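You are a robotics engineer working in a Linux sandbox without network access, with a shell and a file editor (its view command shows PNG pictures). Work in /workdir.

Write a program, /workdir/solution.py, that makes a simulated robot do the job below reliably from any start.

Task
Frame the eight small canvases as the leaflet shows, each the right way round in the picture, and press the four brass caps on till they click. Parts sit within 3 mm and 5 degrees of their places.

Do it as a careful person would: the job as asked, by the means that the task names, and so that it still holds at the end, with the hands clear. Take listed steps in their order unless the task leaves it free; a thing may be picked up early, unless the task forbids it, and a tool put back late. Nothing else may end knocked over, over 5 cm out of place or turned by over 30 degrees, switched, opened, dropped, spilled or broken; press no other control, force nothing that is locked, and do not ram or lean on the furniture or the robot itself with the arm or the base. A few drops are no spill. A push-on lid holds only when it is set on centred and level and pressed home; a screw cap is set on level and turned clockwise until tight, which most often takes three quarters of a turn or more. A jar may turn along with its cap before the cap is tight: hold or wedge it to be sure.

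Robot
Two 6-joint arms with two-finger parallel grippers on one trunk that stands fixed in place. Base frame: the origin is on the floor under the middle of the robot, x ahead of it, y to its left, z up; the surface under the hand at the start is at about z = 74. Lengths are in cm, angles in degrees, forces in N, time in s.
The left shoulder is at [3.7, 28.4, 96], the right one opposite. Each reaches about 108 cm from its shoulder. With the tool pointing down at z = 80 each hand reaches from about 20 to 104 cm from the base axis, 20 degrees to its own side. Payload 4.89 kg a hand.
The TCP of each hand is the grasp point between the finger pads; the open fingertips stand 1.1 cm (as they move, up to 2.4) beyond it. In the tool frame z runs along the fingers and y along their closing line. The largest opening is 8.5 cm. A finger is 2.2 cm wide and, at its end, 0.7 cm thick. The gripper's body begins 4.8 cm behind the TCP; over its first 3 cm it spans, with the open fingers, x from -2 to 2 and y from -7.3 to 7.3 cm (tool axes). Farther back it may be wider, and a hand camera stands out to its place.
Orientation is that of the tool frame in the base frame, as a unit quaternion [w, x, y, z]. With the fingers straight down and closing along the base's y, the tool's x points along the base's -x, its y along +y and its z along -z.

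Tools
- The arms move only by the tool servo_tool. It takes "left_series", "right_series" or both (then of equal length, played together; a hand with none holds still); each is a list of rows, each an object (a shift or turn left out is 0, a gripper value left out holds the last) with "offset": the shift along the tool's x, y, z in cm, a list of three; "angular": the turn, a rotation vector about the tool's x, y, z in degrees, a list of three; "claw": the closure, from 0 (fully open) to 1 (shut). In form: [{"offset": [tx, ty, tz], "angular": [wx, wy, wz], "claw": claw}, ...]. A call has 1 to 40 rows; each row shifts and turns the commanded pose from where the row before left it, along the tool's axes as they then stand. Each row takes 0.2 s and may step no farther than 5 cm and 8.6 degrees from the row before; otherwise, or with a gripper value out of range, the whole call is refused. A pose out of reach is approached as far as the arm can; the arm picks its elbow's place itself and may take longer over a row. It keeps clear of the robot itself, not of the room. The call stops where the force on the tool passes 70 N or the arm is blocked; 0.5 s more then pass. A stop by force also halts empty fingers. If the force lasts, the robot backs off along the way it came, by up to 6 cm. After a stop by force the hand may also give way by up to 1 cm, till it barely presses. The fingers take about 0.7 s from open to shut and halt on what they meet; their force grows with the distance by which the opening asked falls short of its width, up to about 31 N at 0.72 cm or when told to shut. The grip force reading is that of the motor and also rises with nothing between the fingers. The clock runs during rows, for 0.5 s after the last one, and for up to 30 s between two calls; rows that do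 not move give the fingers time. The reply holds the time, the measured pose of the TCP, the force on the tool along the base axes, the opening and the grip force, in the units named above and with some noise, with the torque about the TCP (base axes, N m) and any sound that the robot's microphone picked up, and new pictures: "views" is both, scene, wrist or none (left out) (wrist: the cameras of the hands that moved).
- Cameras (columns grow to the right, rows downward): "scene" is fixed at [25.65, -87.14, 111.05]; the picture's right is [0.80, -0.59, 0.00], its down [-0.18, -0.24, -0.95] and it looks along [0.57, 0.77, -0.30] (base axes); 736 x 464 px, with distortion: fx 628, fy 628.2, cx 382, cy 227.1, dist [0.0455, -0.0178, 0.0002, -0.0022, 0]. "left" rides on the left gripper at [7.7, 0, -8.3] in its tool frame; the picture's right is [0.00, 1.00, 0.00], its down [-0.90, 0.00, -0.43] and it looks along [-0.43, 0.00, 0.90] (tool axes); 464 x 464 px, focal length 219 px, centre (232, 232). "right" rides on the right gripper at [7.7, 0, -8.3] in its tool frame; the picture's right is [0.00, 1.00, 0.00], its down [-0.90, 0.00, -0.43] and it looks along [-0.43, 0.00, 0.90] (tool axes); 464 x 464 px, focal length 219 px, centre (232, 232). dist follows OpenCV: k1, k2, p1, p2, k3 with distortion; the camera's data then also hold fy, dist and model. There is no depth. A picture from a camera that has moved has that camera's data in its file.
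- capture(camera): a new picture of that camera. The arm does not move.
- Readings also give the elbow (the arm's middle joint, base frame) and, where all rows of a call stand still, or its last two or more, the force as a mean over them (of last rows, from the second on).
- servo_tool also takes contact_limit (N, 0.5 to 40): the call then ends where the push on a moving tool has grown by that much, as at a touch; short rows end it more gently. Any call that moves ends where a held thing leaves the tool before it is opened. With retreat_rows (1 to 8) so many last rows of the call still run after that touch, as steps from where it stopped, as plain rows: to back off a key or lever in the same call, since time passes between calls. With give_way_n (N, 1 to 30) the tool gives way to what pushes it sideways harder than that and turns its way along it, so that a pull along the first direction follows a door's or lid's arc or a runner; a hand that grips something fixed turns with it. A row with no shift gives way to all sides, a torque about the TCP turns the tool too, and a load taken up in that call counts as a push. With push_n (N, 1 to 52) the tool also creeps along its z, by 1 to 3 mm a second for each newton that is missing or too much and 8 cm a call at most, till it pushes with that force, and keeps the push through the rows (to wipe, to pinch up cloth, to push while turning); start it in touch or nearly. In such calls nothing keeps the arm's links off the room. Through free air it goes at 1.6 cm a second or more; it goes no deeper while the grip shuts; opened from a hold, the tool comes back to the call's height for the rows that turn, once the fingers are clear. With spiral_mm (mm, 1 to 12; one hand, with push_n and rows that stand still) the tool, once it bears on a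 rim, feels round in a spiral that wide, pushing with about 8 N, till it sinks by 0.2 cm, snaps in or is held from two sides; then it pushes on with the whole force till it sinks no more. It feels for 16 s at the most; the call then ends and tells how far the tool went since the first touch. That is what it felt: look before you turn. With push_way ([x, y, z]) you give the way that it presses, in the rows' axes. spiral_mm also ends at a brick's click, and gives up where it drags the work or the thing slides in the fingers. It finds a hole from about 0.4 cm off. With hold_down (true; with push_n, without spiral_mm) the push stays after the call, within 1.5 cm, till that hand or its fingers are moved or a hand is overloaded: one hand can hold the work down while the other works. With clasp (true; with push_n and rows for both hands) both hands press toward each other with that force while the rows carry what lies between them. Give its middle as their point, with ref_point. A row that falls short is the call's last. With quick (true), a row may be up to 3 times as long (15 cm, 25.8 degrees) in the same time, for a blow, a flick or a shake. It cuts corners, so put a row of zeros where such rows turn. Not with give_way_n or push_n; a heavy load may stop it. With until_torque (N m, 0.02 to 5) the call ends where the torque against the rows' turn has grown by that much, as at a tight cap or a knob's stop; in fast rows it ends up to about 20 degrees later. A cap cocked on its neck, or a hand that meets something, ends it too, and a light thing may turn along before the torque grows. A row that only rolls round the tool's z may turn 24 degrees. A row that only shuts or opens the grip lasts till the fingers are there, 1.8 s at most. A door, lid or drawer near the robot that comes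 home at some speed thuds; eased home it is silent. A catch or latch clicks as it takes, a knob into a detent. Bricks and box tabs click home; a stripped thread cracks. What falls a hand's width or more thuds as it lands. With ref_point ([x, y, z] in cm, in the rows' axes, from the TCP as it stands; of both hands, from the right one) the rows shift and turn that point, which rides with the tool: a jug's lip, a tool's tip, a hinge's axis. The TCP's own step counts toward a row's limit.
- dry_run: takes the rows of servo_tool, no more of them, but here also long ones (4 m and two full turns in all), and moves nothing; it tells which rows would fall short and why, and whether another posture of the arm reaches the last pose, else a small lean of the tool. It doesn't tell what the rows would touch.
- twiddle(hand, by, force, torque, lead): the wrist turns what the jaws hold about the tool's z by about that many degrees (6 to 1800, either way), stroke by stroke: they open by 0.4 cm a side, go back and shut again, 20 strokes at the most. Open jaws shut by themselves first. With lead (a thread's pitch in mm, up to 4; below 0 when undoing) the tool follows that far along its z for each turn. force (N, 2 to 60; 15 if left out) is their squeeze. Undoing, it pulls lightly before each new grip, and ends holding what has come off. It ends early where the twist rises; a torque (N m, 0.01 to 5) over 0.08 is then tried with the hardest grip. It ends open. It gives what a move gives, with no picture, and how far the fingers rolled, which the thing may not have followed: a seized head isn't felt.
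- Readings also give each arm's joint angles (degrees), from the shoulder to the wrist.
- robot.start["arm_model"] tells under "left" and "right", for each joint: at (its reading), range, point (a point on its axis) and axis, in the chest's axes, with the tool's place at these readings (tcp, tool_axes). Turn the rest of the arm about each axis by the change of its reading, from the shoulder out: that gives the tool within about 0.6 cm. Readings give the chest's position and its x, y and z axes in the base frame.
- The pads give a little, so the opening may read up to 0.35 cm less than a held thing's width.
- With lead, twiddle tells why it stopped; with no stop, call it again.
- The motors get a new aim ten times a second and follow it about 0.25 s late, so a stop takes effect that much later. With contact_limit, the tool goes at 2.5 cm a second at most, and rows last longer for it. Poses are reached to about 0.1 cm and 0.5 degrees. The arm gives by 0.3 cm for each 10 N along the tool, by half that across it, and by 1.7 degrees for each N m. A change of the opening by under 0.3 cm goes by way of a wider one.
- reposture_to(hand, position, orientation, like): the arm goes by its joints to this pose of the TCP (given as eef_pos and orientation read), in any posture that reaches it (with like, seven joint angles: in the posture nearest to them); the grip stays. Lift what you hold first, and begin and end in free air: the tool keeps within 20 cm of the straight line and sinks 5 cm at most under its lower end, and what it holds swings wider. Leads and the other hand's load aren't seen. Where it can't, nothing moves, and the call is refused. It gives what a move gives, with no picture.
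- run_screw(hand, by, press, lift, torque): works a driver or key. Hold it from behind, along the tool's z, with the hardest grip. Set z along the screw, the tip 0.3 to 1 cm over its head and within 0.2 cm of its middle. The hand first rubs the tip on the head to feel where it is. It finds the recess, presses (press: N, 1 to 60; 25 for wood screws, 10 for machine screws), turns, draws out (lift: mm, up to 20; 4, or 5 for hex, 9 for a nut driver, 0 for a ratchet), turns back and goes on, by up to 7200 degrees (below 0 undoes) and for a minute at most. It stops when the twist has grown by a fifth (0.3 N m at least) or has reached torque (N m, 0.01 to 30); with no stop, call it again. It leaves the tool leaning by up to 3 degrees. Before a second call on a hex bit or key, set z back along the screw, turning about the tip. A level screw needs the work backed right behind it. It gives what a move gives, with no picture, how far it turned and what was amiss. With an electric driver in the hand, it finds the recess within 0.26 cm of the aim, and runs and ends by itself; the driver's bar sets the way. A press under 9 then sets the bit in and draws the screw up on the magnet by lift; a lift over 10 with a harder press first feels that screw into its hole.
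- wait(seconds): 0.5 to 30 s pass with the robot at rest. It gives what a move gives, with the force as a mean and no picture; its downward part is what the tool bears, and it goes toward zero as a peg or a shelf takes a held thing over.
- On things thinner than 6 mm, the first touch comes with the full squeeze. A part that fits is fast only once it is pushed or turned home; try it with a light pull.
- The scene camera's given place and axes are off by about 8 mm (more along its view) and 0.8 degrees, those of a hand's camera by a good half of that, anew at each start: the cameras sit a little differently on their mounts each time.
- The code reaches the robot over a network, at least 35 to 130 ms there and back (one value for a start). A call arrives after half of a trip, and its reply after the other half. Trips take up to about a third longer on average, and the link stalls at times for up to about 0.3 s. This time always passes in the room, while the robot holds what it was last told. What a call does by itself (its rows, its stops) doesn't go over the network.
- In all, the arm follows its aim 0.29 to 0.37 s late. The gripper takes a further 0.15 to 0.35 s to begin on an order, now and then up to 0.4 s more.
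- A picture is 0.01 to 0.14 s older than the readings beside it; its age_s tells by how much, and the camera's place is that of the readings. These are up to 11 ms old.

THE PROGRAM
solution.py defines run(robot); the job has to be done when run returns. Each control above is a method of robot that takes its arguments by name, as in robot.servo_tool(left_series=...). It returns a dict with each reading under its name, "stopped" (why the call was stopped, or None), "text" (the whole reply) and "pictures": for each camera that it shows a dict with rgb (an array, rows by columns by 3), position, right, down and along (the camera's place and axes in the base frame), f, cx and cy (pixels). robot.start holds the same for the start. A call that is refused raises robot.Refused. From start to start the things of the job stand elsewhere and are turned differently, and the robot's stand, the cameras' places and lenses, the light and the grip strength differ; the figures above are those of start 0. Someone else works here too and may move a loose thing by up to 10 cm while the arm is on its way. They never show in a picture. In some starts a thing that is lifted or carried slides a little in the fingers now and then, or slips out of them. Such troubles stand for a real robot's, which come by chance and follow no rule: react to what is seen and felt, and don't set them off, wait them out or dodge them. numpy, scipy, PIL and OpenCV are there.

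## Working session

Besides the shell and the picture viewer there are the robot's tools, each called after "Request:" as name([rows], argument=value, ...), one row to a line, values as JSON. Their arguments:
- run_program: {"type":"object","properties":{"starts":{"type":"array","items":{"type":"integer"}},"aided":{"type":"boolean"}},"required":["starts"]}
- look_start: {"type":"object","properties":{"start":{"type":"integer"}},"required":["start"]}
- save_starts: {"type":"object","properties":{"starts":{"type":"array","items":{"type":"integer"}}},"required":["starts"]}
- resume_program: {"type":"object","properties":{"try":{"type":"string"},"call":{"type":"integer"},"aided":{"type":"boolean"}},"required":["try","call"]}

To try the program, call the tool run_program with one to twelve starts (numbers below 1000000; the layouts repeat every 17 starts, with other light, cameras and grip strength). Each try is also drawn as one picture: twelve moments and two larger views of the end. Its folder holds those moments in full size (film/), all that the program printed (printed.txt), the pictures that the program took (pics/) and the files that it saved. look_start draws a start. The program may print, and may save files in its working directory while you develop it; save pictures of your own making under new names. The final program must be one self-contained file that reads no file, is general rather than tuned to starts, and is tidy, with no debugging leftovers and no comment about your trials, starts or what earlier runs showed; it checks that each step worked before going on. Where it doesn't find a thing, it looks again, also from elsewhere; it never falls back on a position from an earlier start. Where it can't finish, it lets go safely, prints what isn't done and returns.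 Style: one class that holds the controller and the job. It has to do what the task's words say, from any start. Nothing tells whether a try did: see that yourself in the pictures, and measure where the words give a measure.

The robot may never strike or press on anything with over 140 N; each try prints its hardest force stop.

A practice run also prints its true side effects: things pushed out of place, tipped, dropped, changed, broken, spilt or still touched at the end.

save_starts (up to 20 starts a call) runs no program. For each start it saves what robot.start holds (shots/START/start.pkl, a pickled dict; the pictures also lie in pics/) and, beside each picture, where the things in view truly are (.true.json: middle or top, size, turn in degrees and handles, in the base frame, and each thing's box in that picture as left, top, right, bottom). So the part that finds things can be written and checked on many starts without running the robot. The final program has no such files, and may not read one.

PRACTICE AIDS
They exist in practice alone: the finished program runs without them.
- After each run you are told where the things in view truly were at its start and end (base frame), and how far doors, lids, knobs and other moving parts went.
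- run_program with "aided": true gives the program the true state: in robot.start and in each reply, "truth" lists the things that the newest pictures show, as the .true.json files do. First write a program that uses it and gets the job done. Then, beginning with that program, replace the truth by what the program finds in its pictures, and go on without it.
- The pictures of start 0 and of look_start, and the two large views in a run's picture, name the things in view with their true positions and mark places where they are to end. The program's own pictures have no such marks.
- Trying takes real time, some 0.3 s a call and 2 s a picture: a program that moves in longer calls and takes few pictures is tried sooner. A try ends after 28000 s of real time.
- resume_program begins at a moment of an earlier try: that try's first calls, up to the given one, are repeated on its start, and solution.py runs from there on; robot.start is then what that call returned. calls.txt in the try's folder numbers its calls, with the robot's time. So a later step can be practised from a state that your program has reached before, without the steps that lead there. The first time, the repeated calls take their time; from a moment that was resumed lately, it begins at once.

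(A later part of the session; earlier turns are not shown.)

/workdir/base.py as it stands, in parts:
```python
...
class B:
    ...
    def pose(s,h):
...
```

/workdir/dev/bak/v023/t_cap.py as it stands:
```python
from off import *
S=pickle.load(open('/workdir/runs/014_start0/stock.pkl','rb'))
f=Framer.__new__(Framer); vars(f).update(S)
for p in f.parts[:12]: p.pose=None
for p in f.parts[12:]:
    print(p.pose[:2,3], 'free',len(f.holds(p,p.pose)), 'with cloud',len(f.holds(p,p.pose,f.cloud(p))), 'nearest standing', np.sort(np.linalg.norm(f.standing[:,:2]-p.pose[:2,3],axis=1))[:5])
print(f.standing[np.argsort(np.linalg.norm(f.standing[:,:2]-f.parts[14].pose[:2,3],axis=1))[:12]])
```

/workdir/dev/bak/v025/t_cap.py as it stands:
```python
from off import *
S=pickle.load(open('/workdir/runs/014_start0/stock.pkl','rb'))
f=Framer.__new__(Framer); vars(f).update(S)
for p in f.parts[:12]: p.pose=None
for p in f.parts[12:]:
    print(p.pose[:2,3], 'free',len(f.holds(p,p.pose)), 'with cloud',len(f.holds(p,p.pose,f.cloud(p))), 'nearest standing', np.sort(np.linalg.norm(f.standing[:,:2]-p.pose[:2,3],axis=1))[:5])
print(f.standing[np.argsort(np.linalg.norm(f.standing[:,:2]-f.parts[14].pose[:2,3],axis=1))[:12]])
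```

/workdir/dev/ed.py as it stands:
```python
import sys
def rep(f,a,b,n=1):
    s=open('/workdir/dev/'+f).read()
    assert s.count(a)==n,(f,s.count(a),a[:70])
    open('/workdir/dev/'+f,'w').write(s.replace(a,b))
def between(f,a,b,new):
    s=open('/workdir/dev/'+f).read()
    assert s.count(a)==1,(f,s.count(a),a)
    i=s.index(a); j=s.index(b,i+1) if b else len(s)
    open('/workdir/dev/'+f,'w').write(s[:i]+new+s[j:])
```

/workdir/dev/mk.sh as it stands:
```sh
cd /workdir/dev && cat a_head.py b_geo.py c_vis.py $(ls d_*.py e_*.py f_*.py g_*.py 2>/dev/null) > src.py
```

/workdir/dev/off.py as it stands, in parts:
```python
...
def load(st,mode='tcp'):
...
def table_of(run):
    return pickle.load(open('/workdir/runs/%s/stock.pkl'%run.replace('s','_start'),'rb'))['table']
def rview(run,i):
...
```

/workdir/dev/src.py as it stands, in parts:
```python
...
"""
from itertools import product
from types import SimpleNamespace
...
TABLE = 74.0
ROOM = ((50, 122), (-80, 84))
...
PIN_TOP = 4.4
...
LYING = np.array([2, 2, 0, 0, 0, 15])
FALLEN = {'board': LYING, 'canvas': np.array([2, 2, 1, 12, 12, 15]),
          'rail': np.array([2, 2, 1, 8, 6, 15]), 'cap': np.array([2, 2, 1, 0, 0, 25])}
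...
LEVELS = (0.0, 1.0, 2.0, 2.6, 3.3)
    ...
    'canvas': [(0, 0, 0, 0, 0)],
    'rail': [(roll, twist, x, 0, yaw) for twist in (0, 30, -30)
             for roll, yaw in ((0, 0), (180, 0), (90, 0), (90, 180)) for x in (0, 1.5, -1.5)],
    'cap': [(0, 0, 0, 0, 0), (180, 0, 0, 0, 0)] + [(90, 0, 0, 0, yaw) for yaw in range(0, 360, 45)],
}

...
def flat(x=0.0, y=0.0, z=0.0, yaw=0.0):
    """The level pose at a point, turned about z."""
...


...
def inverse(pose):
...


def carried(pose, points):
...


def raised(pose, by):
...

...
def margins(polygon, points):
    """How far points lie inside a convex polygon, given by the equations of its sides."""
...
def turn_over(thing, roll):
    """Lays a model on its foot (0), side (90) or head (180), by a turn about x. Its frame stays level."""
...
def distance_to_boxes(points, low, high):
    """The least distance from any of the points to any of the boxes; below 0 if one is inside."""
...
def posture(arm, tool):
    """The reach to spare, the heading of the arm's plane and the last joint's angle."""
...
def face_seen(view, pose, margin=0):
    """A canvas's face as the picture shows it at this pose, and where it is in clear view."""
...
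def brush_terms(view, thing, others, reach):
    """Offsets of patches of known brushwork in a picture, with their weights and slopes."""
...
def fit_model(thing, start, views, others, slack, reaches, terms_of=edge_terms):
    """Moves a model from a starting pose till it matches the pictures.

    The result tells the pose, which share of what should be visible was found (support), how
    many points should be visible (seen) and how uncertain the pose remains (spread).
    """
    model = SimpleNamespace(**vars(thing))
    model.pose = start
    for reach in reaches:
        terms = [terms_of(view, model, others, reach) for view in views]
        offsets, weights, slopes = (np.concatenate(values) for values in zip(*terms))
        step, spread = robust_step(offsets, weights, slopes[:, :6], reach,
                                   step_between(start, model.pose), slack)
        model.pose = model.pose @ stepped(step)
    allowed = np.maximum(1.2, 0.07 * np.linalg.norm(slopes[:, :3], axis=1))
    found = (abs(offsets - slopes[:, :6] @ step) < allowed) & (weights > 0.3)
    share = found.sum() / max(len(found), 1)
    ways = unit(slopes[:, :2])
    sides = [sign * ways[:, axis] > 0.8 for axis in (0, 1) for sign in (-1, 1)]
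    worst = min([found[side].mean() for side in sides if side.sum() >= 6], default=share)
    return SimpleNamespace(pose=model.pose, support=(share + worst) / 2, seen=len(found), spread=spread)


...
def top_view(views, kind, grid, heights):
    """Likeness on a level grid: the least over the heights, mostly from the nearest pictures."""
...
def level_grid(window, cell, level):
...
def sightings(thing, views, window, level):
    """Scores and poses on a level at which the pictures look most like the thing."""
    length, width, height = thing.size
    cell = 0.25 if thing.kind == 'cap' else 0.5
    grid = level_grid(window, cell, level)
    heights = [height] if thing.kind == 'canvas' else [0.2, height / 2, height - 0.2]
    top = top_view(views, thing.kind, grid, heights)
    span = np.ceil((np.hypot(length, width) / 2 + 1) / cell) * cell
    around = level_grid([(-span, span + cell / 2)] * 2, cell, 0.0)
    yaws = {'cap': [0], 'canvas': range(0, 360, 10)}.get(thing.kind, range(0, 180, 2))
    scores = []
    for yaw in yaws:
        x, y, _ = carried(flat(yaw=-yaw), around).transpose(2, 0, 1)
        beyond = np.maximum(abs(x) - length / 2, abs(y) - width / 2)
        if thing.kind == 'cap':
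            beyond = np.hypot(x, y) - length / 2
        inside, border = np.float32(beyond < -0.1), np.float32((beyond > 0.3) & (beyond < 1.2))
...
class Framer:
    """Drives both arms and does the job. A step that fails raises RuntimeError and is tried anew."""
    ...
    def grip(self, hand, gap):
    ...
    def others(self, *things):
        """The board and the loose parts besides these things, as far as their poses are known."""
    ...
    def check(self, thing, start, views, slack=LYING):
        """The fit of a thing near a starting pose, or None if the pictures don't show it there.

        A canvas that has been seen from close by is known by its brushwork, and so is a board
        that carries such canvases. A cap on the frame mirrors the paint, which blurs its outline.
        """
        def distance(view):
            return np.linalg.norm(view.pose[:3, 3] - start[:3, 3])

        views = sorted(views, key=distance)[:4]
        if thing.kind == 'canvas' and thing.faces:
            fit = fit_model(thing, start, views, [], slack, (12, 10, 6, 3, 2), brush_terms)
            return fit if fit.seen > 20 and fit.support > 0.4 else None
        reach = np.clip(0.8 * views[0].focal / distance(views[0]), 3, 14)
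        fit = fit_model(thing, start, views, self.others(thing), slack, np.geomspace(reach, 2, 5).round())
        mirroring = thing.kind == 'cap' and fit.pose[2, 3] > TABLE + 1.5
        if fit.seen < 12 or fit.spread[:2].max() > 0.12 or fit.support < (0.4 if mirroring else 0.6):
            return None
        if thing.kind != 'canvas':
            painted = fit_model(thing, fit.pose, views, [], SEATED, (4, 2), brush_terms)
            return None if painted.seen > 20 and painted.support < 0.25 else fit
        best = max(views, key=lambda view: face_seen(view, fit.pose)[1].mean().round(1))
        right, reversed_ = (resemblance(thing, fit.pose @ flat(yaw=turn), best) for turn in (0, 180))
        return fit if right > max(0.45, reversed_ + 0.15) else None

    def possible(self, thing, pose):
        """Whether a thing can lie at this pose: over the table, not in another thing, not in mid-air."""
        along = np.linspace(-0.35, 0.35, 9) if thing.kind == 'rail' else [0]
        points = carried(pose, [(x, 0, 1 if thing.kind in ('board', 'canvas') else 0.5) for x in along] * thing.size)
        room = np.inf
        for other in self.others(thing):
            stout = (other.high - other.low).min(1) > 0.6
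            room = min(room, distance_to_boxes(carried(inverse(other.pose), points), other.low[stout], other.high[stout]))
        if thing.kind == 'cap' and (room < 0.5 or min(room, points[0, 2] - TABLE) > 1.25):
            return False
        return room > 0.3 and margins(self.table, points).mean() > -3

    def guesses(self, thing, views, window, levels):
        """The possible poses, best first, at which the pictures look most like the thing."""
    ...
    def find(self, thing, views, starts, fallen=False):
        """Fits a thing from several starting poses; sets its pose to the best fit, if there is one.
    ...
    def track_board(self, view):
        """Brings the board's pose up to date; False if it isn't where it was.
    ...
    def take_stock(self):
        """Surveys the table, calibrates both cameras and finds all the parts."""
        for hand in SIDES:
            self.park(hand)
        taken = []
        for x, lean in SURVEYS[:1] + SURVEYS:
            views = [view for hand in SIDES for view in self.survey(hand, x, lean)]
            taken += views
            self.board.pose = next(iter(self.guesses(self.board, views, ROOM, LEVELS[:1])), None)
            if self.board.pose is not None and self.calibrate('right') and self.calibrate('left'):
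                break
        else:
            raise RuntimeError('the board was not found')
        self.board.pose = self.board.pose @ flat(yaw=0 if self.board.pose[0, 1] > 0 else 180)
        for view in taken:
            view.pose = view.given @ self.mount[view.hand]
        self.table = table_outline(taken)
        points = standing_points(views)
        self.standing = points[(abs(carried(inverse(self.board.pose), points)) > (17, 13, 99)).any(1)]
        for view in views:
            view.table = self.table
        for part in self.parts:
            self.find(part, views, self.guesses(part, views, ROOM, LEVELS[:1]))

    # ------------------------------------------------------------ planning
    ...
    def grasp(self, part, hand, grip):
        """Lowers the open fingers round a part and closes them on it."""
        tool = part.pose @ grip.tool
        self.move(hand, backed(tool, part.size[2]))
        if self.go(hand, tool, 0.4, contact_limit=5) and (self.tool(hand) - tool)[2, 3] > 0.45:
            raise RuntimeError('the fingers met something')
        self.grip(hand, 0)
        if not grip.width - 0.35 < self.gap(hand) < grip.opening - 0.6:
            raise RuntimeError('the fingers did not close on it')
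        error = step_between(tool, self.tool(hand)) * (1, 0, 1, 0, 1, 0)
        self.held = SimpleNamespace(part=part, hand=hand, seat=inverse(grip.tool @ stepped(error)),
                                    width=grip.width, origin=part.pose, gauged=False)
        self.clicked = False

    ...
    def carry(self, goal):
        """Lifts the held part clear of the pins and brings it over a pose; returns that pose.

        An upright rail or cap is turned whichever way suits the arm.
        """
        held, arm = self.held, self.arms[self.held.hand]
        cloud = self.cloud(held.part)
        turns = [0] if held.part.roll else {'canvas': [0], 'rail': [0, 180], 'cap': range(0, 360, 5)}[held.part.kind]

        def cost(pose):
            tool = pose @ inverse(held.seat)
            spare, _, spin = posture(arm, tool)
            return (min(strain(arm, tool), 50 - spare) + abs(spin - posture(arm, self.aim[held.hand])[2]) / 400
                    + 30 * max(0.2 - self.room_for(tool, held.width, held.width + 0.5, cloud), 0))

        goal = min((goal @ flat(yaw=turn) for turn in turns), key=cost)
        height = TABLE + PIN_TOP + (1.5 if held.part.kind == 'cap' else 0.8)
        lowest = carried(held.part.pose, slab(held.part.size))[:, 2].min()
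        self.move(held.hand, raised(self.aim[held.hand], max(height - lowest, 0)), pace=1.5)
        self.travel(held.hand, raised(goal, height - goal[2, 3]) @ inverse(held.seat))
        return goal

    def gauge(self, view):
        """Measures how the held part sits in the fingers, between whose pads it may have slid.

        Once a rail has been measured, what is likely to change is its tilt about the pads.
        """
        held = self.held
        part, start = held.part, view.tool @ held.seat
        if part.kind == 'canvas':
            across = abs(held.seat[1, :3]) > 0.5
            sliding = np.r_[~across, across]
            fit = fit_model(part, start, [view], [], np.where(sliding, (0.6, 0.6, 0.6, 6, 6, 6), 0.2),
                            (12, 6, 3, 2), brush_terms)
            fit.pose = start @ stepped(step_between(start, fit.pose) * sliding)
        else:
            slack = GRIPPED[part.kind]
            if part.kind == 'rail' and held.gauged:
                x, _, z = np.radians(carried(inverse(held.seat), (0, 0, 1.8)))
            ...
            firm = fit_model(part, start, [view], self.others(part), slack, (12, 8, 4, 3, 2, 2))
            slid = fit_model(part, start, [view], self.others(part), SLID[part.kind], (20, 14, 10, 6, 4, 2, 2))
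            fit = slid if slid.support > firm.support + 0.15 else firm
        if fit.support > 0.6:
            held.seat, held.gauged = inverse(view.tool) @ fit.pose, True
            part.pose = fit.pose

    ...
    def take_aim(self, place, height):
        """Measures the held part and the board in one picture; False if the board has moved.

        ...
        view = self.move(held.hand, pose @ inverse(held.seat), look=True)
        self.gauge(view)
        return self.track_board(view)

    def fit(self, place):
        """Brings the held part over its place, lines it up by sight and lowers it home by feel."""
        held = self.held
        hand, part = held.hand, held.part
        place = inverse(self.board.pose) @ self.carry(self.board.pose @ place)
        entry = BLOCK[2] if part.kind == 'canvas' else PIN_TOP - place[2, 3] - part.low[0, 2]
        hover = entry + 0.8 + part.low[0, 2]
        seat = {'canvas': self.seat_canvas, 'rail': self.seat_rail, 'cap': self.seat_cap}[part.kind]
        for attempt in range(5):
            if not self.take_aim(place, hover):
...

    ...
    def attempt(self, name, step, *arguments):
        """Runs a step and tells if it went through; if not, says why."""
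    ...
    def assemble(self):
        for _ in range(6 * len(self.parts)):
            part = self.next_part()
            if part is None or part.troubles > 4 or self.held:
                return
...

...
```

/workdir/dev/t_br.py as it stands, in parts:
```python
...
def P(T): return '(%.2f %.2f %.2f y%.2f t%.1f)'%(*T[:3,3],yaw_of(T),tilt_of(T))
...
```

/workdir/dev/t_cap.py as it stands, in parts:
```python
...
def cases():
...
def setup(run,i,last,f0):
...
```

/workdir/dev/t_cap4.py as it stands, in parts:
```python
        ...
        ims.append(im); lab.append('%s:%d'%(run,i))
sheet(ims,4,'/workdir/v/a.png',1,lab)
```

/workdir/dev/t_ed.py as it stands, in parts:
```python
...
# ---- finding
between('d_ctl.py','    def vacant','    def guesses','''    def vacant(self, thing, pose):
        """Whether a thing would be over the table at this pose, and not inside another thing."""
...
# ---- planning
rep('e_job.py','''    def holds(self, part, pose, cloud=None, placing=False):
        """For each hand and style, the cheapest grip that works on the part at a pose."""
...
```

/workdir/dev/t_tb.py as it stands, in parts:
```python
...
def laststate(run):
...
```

```bash
cd /workdir/dev; cat > t_y.py <<'EOF'
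from t_cap import *
import src
C=cases(); F={}
C=[c for k,c in enumerate(C) if k in (0,3,19,30,32,35,40)]+[('027s33',130,[90.95,-11.01,74])]
def shows(f,cap,pose,V):
    c=SimpleNamespace(**{**vars(cap),'pose':pose}); out=[]
    face=min(f.board.faces,key=lambda e:np.linalg.norm((f.board.pose@e[0]-pose)[:2,3]))
    b=SimpleNamespace(**{**vars(f.board),'faces':[face]})
    for v in V:
        w,r=(brush_terms(v,b,o,2)[1] for o in ([],[c])); out.append('%.1f/%d'%((w.sum()-r.sum())/2,(len(w)-len(r))/2))
    return ' '.join(out)
for run,i,last in C:
    if run not in F: F[run]=laststate(run)
    f,V,cap,T=setup(run,i,last,F[run]); x,y=last[:2]; turn_over(cap,0); f.track_board(V[1])
    print(run,i,[[(~face_seen(V[1],f.board.pose@p)[1]).mean().round(1),fc[1].mean().round(1)] for p,fc in f.board.faces[2:3]])
    for p in f.guesses(cap,V,((x-16,x+16),(y-16,y+16)),LEVELS)[:6]:
        if p[2,3]<75: continue
        r=fit_model(cap,p,V,f.others(cap),FALLEN['cap'],(8,6,4,3,2))
        e=min(np.hypot(*(r.pose[:2,3]-t['centre'][:2])) for t in T)
        print('   ','TRUE' if e<.6 else 'junk','%.2f'%r.support,(inverse(f.board.pose)@r.pose)[:3,3].round(1),shows(f,cap,r.pose,V))
EOF
python t_y.py
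```

```text
026s28 154 [[np.float64(0.0), np.float64(1.0)]]
    TRUE 0.68 [-1.3 -3.1  2.7] 0.1/8 0.2/4 0.0/3
    junk 0.55 [-4.9  2.6  1.6] 0.0/0 0.0/0 0.0/0
    junk 0.09 [-1.5  3.3  1.7] 1.0/1 4.0/4 3.0/3
    junk 0.10 [-4.5  3.8  2.6] 0.0/0 5.0/5 6.0/6
    junk 0.09 [-4.1  6.6  3.5] 0.0/1 3.3/4 5.1/6
    junk 0.05 [-1.5  7.7  1.8] 0.8/2 1.4/2 0.1/1
026s28 167 [[np.float64(0.0), np.float64(1.0)]]
    TRUE 0.70 [10.9  0.7  2.7] 0.6/4 0.0/0 0.0/1
    TRUE 0.47 [23.3 -4.2  1.4] 0.0/0 0.0/0 0.0/0
    junk 0.13 [-1.4  7.6  1.6] 0.4/2 1.2/2 1.2/2
    junk 0.40 [-0.7  2.9  1.9] 6.0/6 3.0/3 3.0/3
    junk 0.27 [-4.9  2.1  1.5] 0.0/0 0.0/0 0.0/0
    junk 0.07 [-2.8  4.8  1.6] 3.7/6 4.0/4 5.8/6
026s30 138 [[np.float64(0.3), np.float64(1.0)]]
    junk 0.28 [-4.8  1.7  2.6] 0.0/0 0.0/0 3.0/3
    TRUE 0.66 [ 8.4 -5.6  2.7] 1.6/5 0.7/6 4.0/9
    junk 0.43 [-0.7  7.   2.5] 0.0/0 2.4/3 0.0/0
    junk 0.29 [-4.7  6.7  2.3] 0.0/0 0.0/0 3.6/4
    junk 0.22 [-1.5  3.3  1.7] 0.0/0 3.0/3 6.0/6
    junk 0.25 [-1.8  4.1  1.6] 0.0/0 4.0/4 4.9/5
026s31 145 [[np.float64(0.0), np.float64(1.0)]]
    TRUE 0.39 [-3.9  1.2  2.6] 0.5/3 0.0/2 0.0/4
    junk 0.08 [-4.5  7.2  2.6] 0.0/0 4.0/4 2.0/2
    junk 0.15 [-1.2  3.1  2.4] 5.0/5 3.0/3 3.0/3
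    junk 0.11 [-4.4  3.8  2.7] 2.0/2 6.0/6 9.0/9
    junk 0.15 [-1.2  6.9  3.4] 5.0/5 4.0/4 2.0/2
026s31 169 [[np.float64(0.0), np.float64(1.0)]]
    TRUE 0.60 [-6.1 -1.5  2.5] 0.0/0 0.0/0 0.7/1
    TRUE 0.60 [-6.1 -1.5  2.4] 0.0/0 0.0/0 0.0/0
    TRUE 0.39 [-3.9  1.2  2.7] 0.4/4 0.0/2 1.4/5
    junk 0.11 [-1.4  2.7  2.4] 6.0/6 2.0/2 3.0/3
    junk 0.11 [-4.7  7.1  2.8] 1.5/2 4.0/4 1.3/2
    junk 0.08 [-1.4  6.8  3.3] 4.9/5 2.0/2 2.0/2
026s31 182 [[np.float64(0.0), np.float64(1.0)]]
    TRUE 0.65 [-3.6  1.4  2.7] 0.0/4 0.2/3 1.1/4
    junk 0.42 [-1.   2.9  2.7] 0.6/6 0.2/3 1.0/3
    junk 0.15 [-4.4  7.   2.9] 0.0/0 4.0/4 4.0/4
    junk 0.04 [-1.9  6.7  3.2] 0.0/0 6.0/6 4.0/4
    junk 0.09 [-4.4  4.5  2.5] 0.0/0 6.0/6 6.0/6
    junk 0.09 [1.6 6.9 3.8] 2.0/2 4.0/4 4.0/4
026s31 219 [[np.float64(0.0), np.float64(1.0)]]
    TRUE 0.41 [-0.  -2.   2.5] 0.0/0 0.0/0 0.0/0
    TRUE 0.48 [-0.1 -2.   2.5] 0.0/0 0.0/0 0.0/0
    TRUE 0.82 [-1.  -5.6  2.7] 0.0/3 0.0/2 0.0/0
    TRUE 0.23 [ 0.2 -1.8  1.9] 0.0/0 0.0/0 0.0/0
    junk 0.22 [0.1 3.1 2.4] 0.0/0 0.0/0 -0.0/3
    junk 0.26 [-4.8  2.7  1.5] 0.0/0 0.0/0 0.0/0
027s33 130 [[np.float64(0.9), np.float64(1.0)]]
    junk 0.17 [-4.9  2.   2.4] 4.0/4 0.0/0 2.0/2
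    junk 0.28 [-1.8  3.1  2.8] 5.0/5 0.0/0 0.0/0
    junk 0.62 [-1.7  7.4  2.3] 3.8/4 0.0/0 0.0/0
    junk 0.50 [-4.9  7.3  2.5] 3.9/4 0.0/0 0.0/0
    junk 0.09 [-7.9  2.1  2.5] 4.0/4 6.0/6 8.0/8
```

```bash
cd /workdir/dev; cat > t_e.py <<'EOF'
from ed import *
rep('d_ctl.py',"""        if thing.kind != 'canvas':
            painted = fit_model(""","""        if mirroring:
            return None if self.paint_shows(thing, fit.pose, views) else fit
        if thing.kind != 'canvas':
            painted = fit_model(""")
rep('d_ctl.py','''    def possible(self, thing, pose):''','''    def paint_shows(self, thing, pose, views):
        """Whether the brushwork that a thing at this pose would hide is seen all the same."""
        board, model = copy(self.board), copy(thing)
        board.faces = sorted(board.faces, key=lambda face: np.linalg.norm((board.pose @ face[0] - pose)[:2, 3]))[:1]
        model.pose = pose
        whole, rest = (np.concatenate([brush_terms(view, board, others, 2)[1] for view in views])
                       for others in ([], [model]))
        return whole.sum() - rest.sum() > 0.5 * (len(whole) - len(rest)) + 0.1

    def possible(self, thing, pose):''')
rep('d_ctl.py',"""            stout = (other.high - other.low).min(1) > 0.6
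            room = min(room, distance_to_boxes(carried(inverse(other.pose), points), other.low[stout], other.high[stout]))
""","""            stout = (other.high - other.low).min(1) > 0.6
            local = carried(inverse(other.pose), points)
            room = min(room, distance_to_boxes(local, other.low[stout], other.high[stout]))
""")
rep('a_head.py','from itertools import product','from copy import copy\nfrom itertools import product')
rep('c_vis.py','model = SimpleNamespace(**vars(thing))','model = copy(thing)')
rep('c_vis.py',"""    top = top_view(views, thing.kind, grid, heights)
""","""    top = top_view(views, thing.kind, grid, heights)
    top[margins(views[0].table, grid.reshape(-1, 3)).reshape(top.shape[:2]) < -1] = 0
""")
rep('d_ctl.py',"""        for part in self.parts:
            self.find(part, views, self.guesses(part, views, ROOM, LEVELS[:1]))
""","""        for part in sorted(self.parts, key=lambda part: (part.kind == 'cap', part.size[0])):
            self.find(part, views, self.guesses(part, views, ROOM, LEVELS[:1]))
        for part in self.parts:
            if part.pose is None:
                self.attempt(part.name, self.search, part)
""")
rep('d_ctl.py','''        """Surveys the table, calibrates both cameras and finds all the parts."""
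''','''        """Surveys the table, calibrates both cameras and finds all the parts.

        Short rails are found before long ones, so that none is taken for the end of a long one.
        """
''')
rep('e_job.py',"width=grip.width, origin=part.pose, gauged=False)","width=grip.width, origin=part.pose, gauged=False, askew=False)")
rep('e_job.py',"""        height = TABLE + PIN_TOP + (1.5 if held.part.kind == 'cap' else 0.8)
""","""        height = TABLE + PIN_TOP + (4 if held.askew else 1.5 if held.part.kind == 'cap' else 0.8)
""")
rep('e_job.py',"""            fit = slid if slid.support > firm.support + 0.15 else firm
""","""            fit = slid if slid.support > firm.support + 0.15 else firm
            held.askew = fit.seen > 30 and fit.support < 0.25
""")
rep('e_job.py',"""        self.gauge(view)
        return self.track_board(view)
""","""        self.gauge(view)
        if held.askew:
            raise RuntimeError('it sits askew in the fingers')
        return self.track_board(view)
""")
rep('e_job.py',"""                place = inverse(self.board.pose) @ self.carry(self.board.pose @ place)
                self.take_aim(place, hover)
""","""                place = inverse(self.board.pose) @ self.carry(self.board.pose @ place)
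                if posture(self.arms[hand], raised(self.board.pose @ place, hover) @ inverse(held.seat))[0] < 0.2:
                    raise RuntimeError('its place is now out of reach')
                self.take_aim(place, hover)
""")
rep('e_job.py',"part.troubles > 4","part.troubles > 6")
rep('e_job.py',"range(6 * len(self.parts))","range(8 * len(self.parts))")
EOF
python t_e.py; sh mk.sh; cat > t_x.py <<'EOF'
from t_tb import *
import src
def stock(run,short_first=True):
    f=Framer.__new__(Framer); S=pickle.load(open('/workdir/runs/%s/stock.pkl'%run.replace('s','_start'),'rb')); vars(f).update(S)
    V=[]
    for i in range(60):
        v=rview(run,i)
        if abs(v.pose[2,3]-TABLE-34)<2: V.append(v)
        if v.things[1][1] is not None: break
    V=V[-10:]
    for v in V: v.pose=v.given@f.mount[v.hand]; v.table=f.table
    for p in f.parts: p.pose=None
    T={(t['name'],tuple(t['centre'])):t for v in V for t in v.truth}.values()
    for p in (sorted(f.parts,key=lambda p:(p.kind=='cap',p.size[0])) if short_first else f.parts):
        f.find(p,V,f.guesses(p,V,ROOM,LEVELS[:1]))
    bad=[]
    for p in f.parts:
        if p.pose is None: bad.append(p.name+' missing'); continue
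        e=min(np.hypot(*(p.pose[:2,3]-t['centre'][:2])) for t in T if p.name.split()[0] in t['name'].split())
        if e>.5: bad.append('%s %.1f'%(p.name,e))
    return bad
print(stock('027s40',False))
for run in ['027s%d'%k for k in range(32,42)]+['024s%d'%k for k in (18,21,24,25,26,27)]+['026s%d'%k for k in range(28,32)]: print(run,stock(run),flush=True)
EOF
timeout 560 python t_x.py
```

```text
['long rail 14.9', 'short rail missing', 'cap 9.7']
027s32 ['cap 13.5']
027s33 ['cap 7.0']
027s34 ['cap 10.6']
027s35 ['cap 16.0']
027s36 ['cap 15.0']
027s37 ['cap 7.0']
027s38 ['cap 8.3']
027s39 ['cap 6.2']
027s40 ['long rail missing', 'cap 9.7']
027s41 ['cap 9.2']
024s18 ['cap 16.0']
024s21 ['cap 8.2']
024s24 ['cap 9.1']
024s25 ['cap 5.0']
024s26 ['cap 8.2']
024s27 ['cap 3.9']
026s28 ['cap 8.5']
026s29 []
```

```bash
cd /workdir/dev; cat > t_x.py <<'EOF'
from t_tb import *
import src
run='027s40'
f=Framer.__new__(Framer); S=pickle.load(open('/workdir/runs/%s/stock.pkl'%run.replace('s','_start'),'rb')); vars(f).update(S)
V=[rview(run,i) for i in range(10)]
for v in V: v.pose=v.given@f.mount[v.hand]; v.table=f.table
for p in f.parts[8:]: p.pose=None
p=f.parts[8]
for s,g in sorted(sightings(p,V,ROOM,TABLE),key=lambda e:-e[0])[:8]: print('%.2f'%s,P(g),f.possible(p,g))
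for st in (flat(85.8,-27.9,74,2),flat(80.3,-21,74,-2),flat(71.4,-32.9,74,-2)):
    vs=sorted(V,key=lambda v:np.linalg.norm(v.pose[:3,3]-st[:3,3]))[:4]
    r=fit_model(p,st,vs,f.others(p),LYING,(5,4,3,2,2)); print(P(r.pose),r.support,r.seen,r.spread[:2])
top=top_view(V,'rail',level_grid(ROOM,.5,TABLE),[.2,1.16,2.1])[...,0]
im=cv2.resize(np.uint8((top[::-1,::-1]+1)*127),None,fx=3,fy=3,interpolation=0)
cv2.imwrite('/workdir/v/a.png',np.vstack([cv2.cvtColor(im,cv2.COLOR_GRAY2BGR)[:,-928:],np.hstack([u8(V[7].image),u8(V[8].image)])]))
EOF
python t_x.py
```

```text
0.87 (85.00 -28.00 74.00 y2.00 t0.0) True
0.80 (80.00 -21.00 74.00 y178.00 t0.0) True
0.63 (82.00 -49.00 74.00 y4.00 t0.0) True
0.58 (79.00 -33.00 74.00 y178.00 t0.0) True
0.57 (71.00 -33.00 74.00 y178.00 t0.0) True
0.56 (74.50 -49.50 74.00 y4.00 t0.0) True
0.45 (74.50 -33.00 74.00 y178.00 t0.0) True
0.37 (87.00 -8.50 74.00 y116.00 t0.0) False
(85.81 -27.94 74.00 y1.65 t0.0) 0.9738973487835952 622 [0.012 0.009]
(80.24 -21.00 74.00 y-2.07 t0.0) 0.997640948740925 734 [0.01  0.008]
(71.42 -32.91 74.00 y-2.12 t0.0) 0.6698863636363637 528 [0.031 0.009]
```

View /workdir/v/a.png

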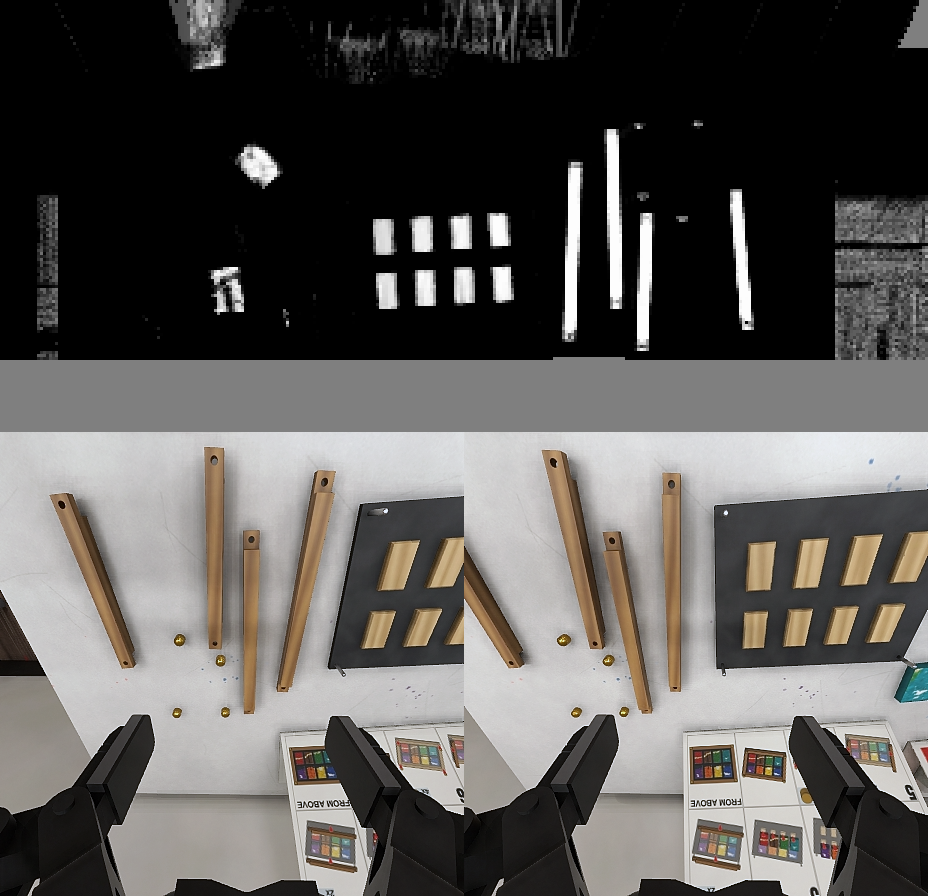

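```bash
cd /workdir/dev; cat > t_x.py <<'EOF'
from t_tb import *
import src
run='027s40'
f=Framer.__new__(Framer); S=pickle.load(open('/workdir/runs/%s/stock.pkl'%run.replace('s','_start'),'rb')); vars(f).update(S)
V=[rview(run,i) for i in range(10)]
for v in V: v.pose=v.given@f.mount[v.hand]; v.table=f.table
for p in f.parts[8:]: p.pose=None
p=f.parts[8]
for x in (0,1.5,-1.5,.4,.8,1.2):
    st=flat(85,-28,74,2)@flat(x)
    vs=sorted(V,key=lambda v:np.linalg.norm(v.pose[:3,3]-st[:3,3]))[:4]
    reach=np.clip(.8*219/np.linalg.norm(vs[0].pose[:3,3]-st[:3,3]),3,14)
    r=fit_model(p,st,vs,f.others(p),LYING,np.geomspace(reach,2,5).round()); print(x,reach,P(r.pose),r.support,r.seen,r.spread[:2],bool(f.check(p,st,V)))
EOF
python t_x.py
```

```text
0 4.876912058293349 (85.16 -27.96 74.00 y1.63 t0.0) 0.39034335409707804 627 [0.032 0.009] False
1.5 4.791244169566739 (86.48 -27.93 74.00 y1.62 t0.0) 0.4250271886895052 613 [0.036 0.009] False
-1.5 4.9583858244524235 (84.27 -27.99 74.00 y1.64 t0.0) 0.39096306577222606 655 [0.039 0.009] False
0.4 4.854438597611115 (85.81 -27.94 74.00 y1.65 t0.0) 0.9738973487835952 622 [0.012 0.009] True
0.8 4.831684915831622 (85.81 -27.94 74.00 y1.65 t0.0) 0.9738973487835952 622 [0.012 0.009] True
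1.2 4.808668514221391 (85.81 -27.94 74.00 y1.65 t0.0) 0.9738973487835952 622 [0.012 0.009] True
```

```bash
cd /workdir/dev; cat > t_e.py <<'EOF'
from ed import *
rep('a_head.py',"""    'rail': [(roll, twist, x, 0, yaw) for twist in (0, 30, -30)
             for roll, yaw in ((0, 0), (180, 0), (90, 0), (90, 180)) for x in (0, 1.5, -1.5)],
""","""    'rail': [(roll, twist, x, 0, yaw) for twist in (0, 30, -30)
             for roll, yaw in ((0, 0), (180, 0), (90, 0), (90, 180))
             for x in ((0, 1.2, -1.2) if twist else (0, 0.7, -0.7, 1.4, -1.4))],
""")
EOF
python t_e.py; sh mk.sh; cat > t_stock.py <<'EOF'
from t_tb import *
import src
def stock(run):
    f=Framer.__new__(Framer); S=pickle.load(open('/workdir/runs/%s/stock.pkl'%run.replace('s','_start'),'rb')); vars(f).update(S)
    V=[]
    for i in range(60):
        v=rview(run,i)
        if abs(v.pose[2,3]-TABLE-34)<2: V.append(v)
        if v.things[1][1] is not None: break
    V=V[-10:]
    for v in V: v.pose=v.given@f.mount[v.hand]; v.table=f.table
    for p in f.parts: p.pose=None; p.faces=[]
    T={(t['name'],tuple(t['centre'])):t for v in V for t in v.truth}.values(); sup=[]
    for p in sorted(f.parts,key=lambda p:(p.kind=='cap',p.size[0])):
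        f.find(p,V,f.guesses(p,V,ROOM,LEVELS[:1]))
        if p.pose is not None: sup.append((p.kind,getattr(f.check(p,p.pose,V),'support',0)))
    bad=[]
    for p in f.parts:
        if p.pose is None: bad.append(p.name+' missing'); continue
        e=min(np.hypot(*(p.pose[:2,3]-t['centre'][:2])) for t in T if p.name.split()[0] in t['name'].split())
        if e>.5: bad.append('%s %.1f'%(p.name,e))
    return bad,[round(float(min(s for k,s in sup if k==kind)),2) for kind in('canvas','rail','cap')]
for run in sys.argv[1:]: print(run,*stock(run),flush=True)
EOF
R=$(ls -d ../runs/02[34567]_* | sed 's/.*runs.//; s/_start/s/' | grep -v 025); A=$(echo $R | tr ' ' '\n' | awk 'NR%2'); B=$(echo $R | tr ' ' '\n' | awk 'NR%2==0'); timeout 570 python t_stock.py $A > /tmp/a.txt & timeout 570 python t_stock.py $B > /tmp/b.txt; wait; cat /tmp/a.txt /tmp/b.txt | tr -d "'"
```

```text
023s14 [cap 6.1] [0.73, 0.89, 1.0]
023s18 [cap 16.0] [0.83, 0.9, 1.0]
023s22 [cap 6.2] [0.72, 0.94, 0.8]
023s3 [cap 7.0] [0.88, 0.92, 1.0]
024s18 [cap 16.0] [0.83, 0.91, 1.0]
024s24 [cap 9.1] [0.8, 0.97, 1.0]
024s26 [cap 8.2] [0.83, 0.95, 0.93]
026s28 [cap 8.5] [0.77, 0.95, 1.0]
026s30 [cap 6.3] [0.77, 0.96, 1.0]
027s32 [cap 13.5] [0.92, 0.94, 0.98]
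027s34 [cap 10.6] [0.91, 0.98, 1.0]
027s36 [cap 15.0] [0.77, 0.99, 1.0]
027s38 [cap 8.3] [0.83, 0.98, 1.0]
027s40 [cap 9.7] [0.88, 0.97, 1.0]
023s16 [cap 7.0] [0.82, 0.94, 1.0]
023s21 [cap 8.2] [0.91, 0.98, 1.0]
023s24 [yellow missing, brown missing, green missing, cap 9.3] [0.79, 0.92, 1.0]
023s8 [cap 4.9] [0.83, 0.98, 1.0]
024s21 [cap 8.2] [0.9, 0.96, 1.0]
024s25 [cap 5.0] [0.81, 0.98, 1.0]
024s27 [cap 3.9] [0.84, 0.9, 1.0]
026s29 [] [0.75, 0.96, 1.0]
026s31 [cap 6.0] [0.74, 0.93, 1.0]
027s33 [cap 7.0] [0.87, 0.97, 1.0]
027s35 [cap 16.0] [0.81, 0.91, 1.0]
027s37 [cap 7.0] [0.87, 0.92, 1.0]
027s39 [cap 6.2] [0.77, 0.89, 0.77]
027s41 [cap 9.2] [0.8, 0.98, 1.0]
```

```bash
cd /workdir; ls; cat solution.py; ls dev dev/bak | head -80; wc -l dev/src.py; awk 'length>120' dev/src.py | head
```

```text
__pycache__
base.py
dev
lay.py
m1.py
m2.py
meas.py
pics
runs
sheet.py
shots
solution.py
start0
t1.py
t2.py
t3.py
v
x.pkl
import sys; sys.path.insert(0,'/workdir/dev')
from dbg import run
dev:
__pycache__
a_head.py
b_geo.py
bak
c_vis.py
cal.pkl
d_ctl.py
dbg.py
e_job.py
ed.py
exp.py
exp_cap.py
exp_drop.py
exp_rail.py
exp_tip.py
g_out.pkl
g_rows.pkl
mk.sh
off.py
p1.py
p2.py
p3.py
p4.py
resume.txt
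show.py
src.py
src_old.py
sum.sh
t_bev.py
t_bev2.py
t_br.py
t_cal.py
t_cal2.py
t_cap.py
t_cap2.py
t_cap3.py
t_cap4.py
t_col.py
t_dim.py
t_e.py
t_ed.py
t_edge.py
t_face.py
t_find.py
t_g.py
t_g2.py
t_held.py
t_hole.py
t_joint.py
t_pin.py
t_pin2.py
t_rail.py
t_res.py
t_st.py
t_stock.py
t_tb.py
t_tip.py
t_tr.py
t_x.py
t_y.py
tex.pkl
tl.sh

dev/bak:
a_head.py
b_geo.py
c_vis.py
d_ctl.py
e_job.py
t_bev.py
t_bev2.py
t_cal.py
t_cal2.py
t_cap.py
t_col.py
t_dim.py
t_edge.py
t_face.py
t_find.py
1728 dev/src.py
```

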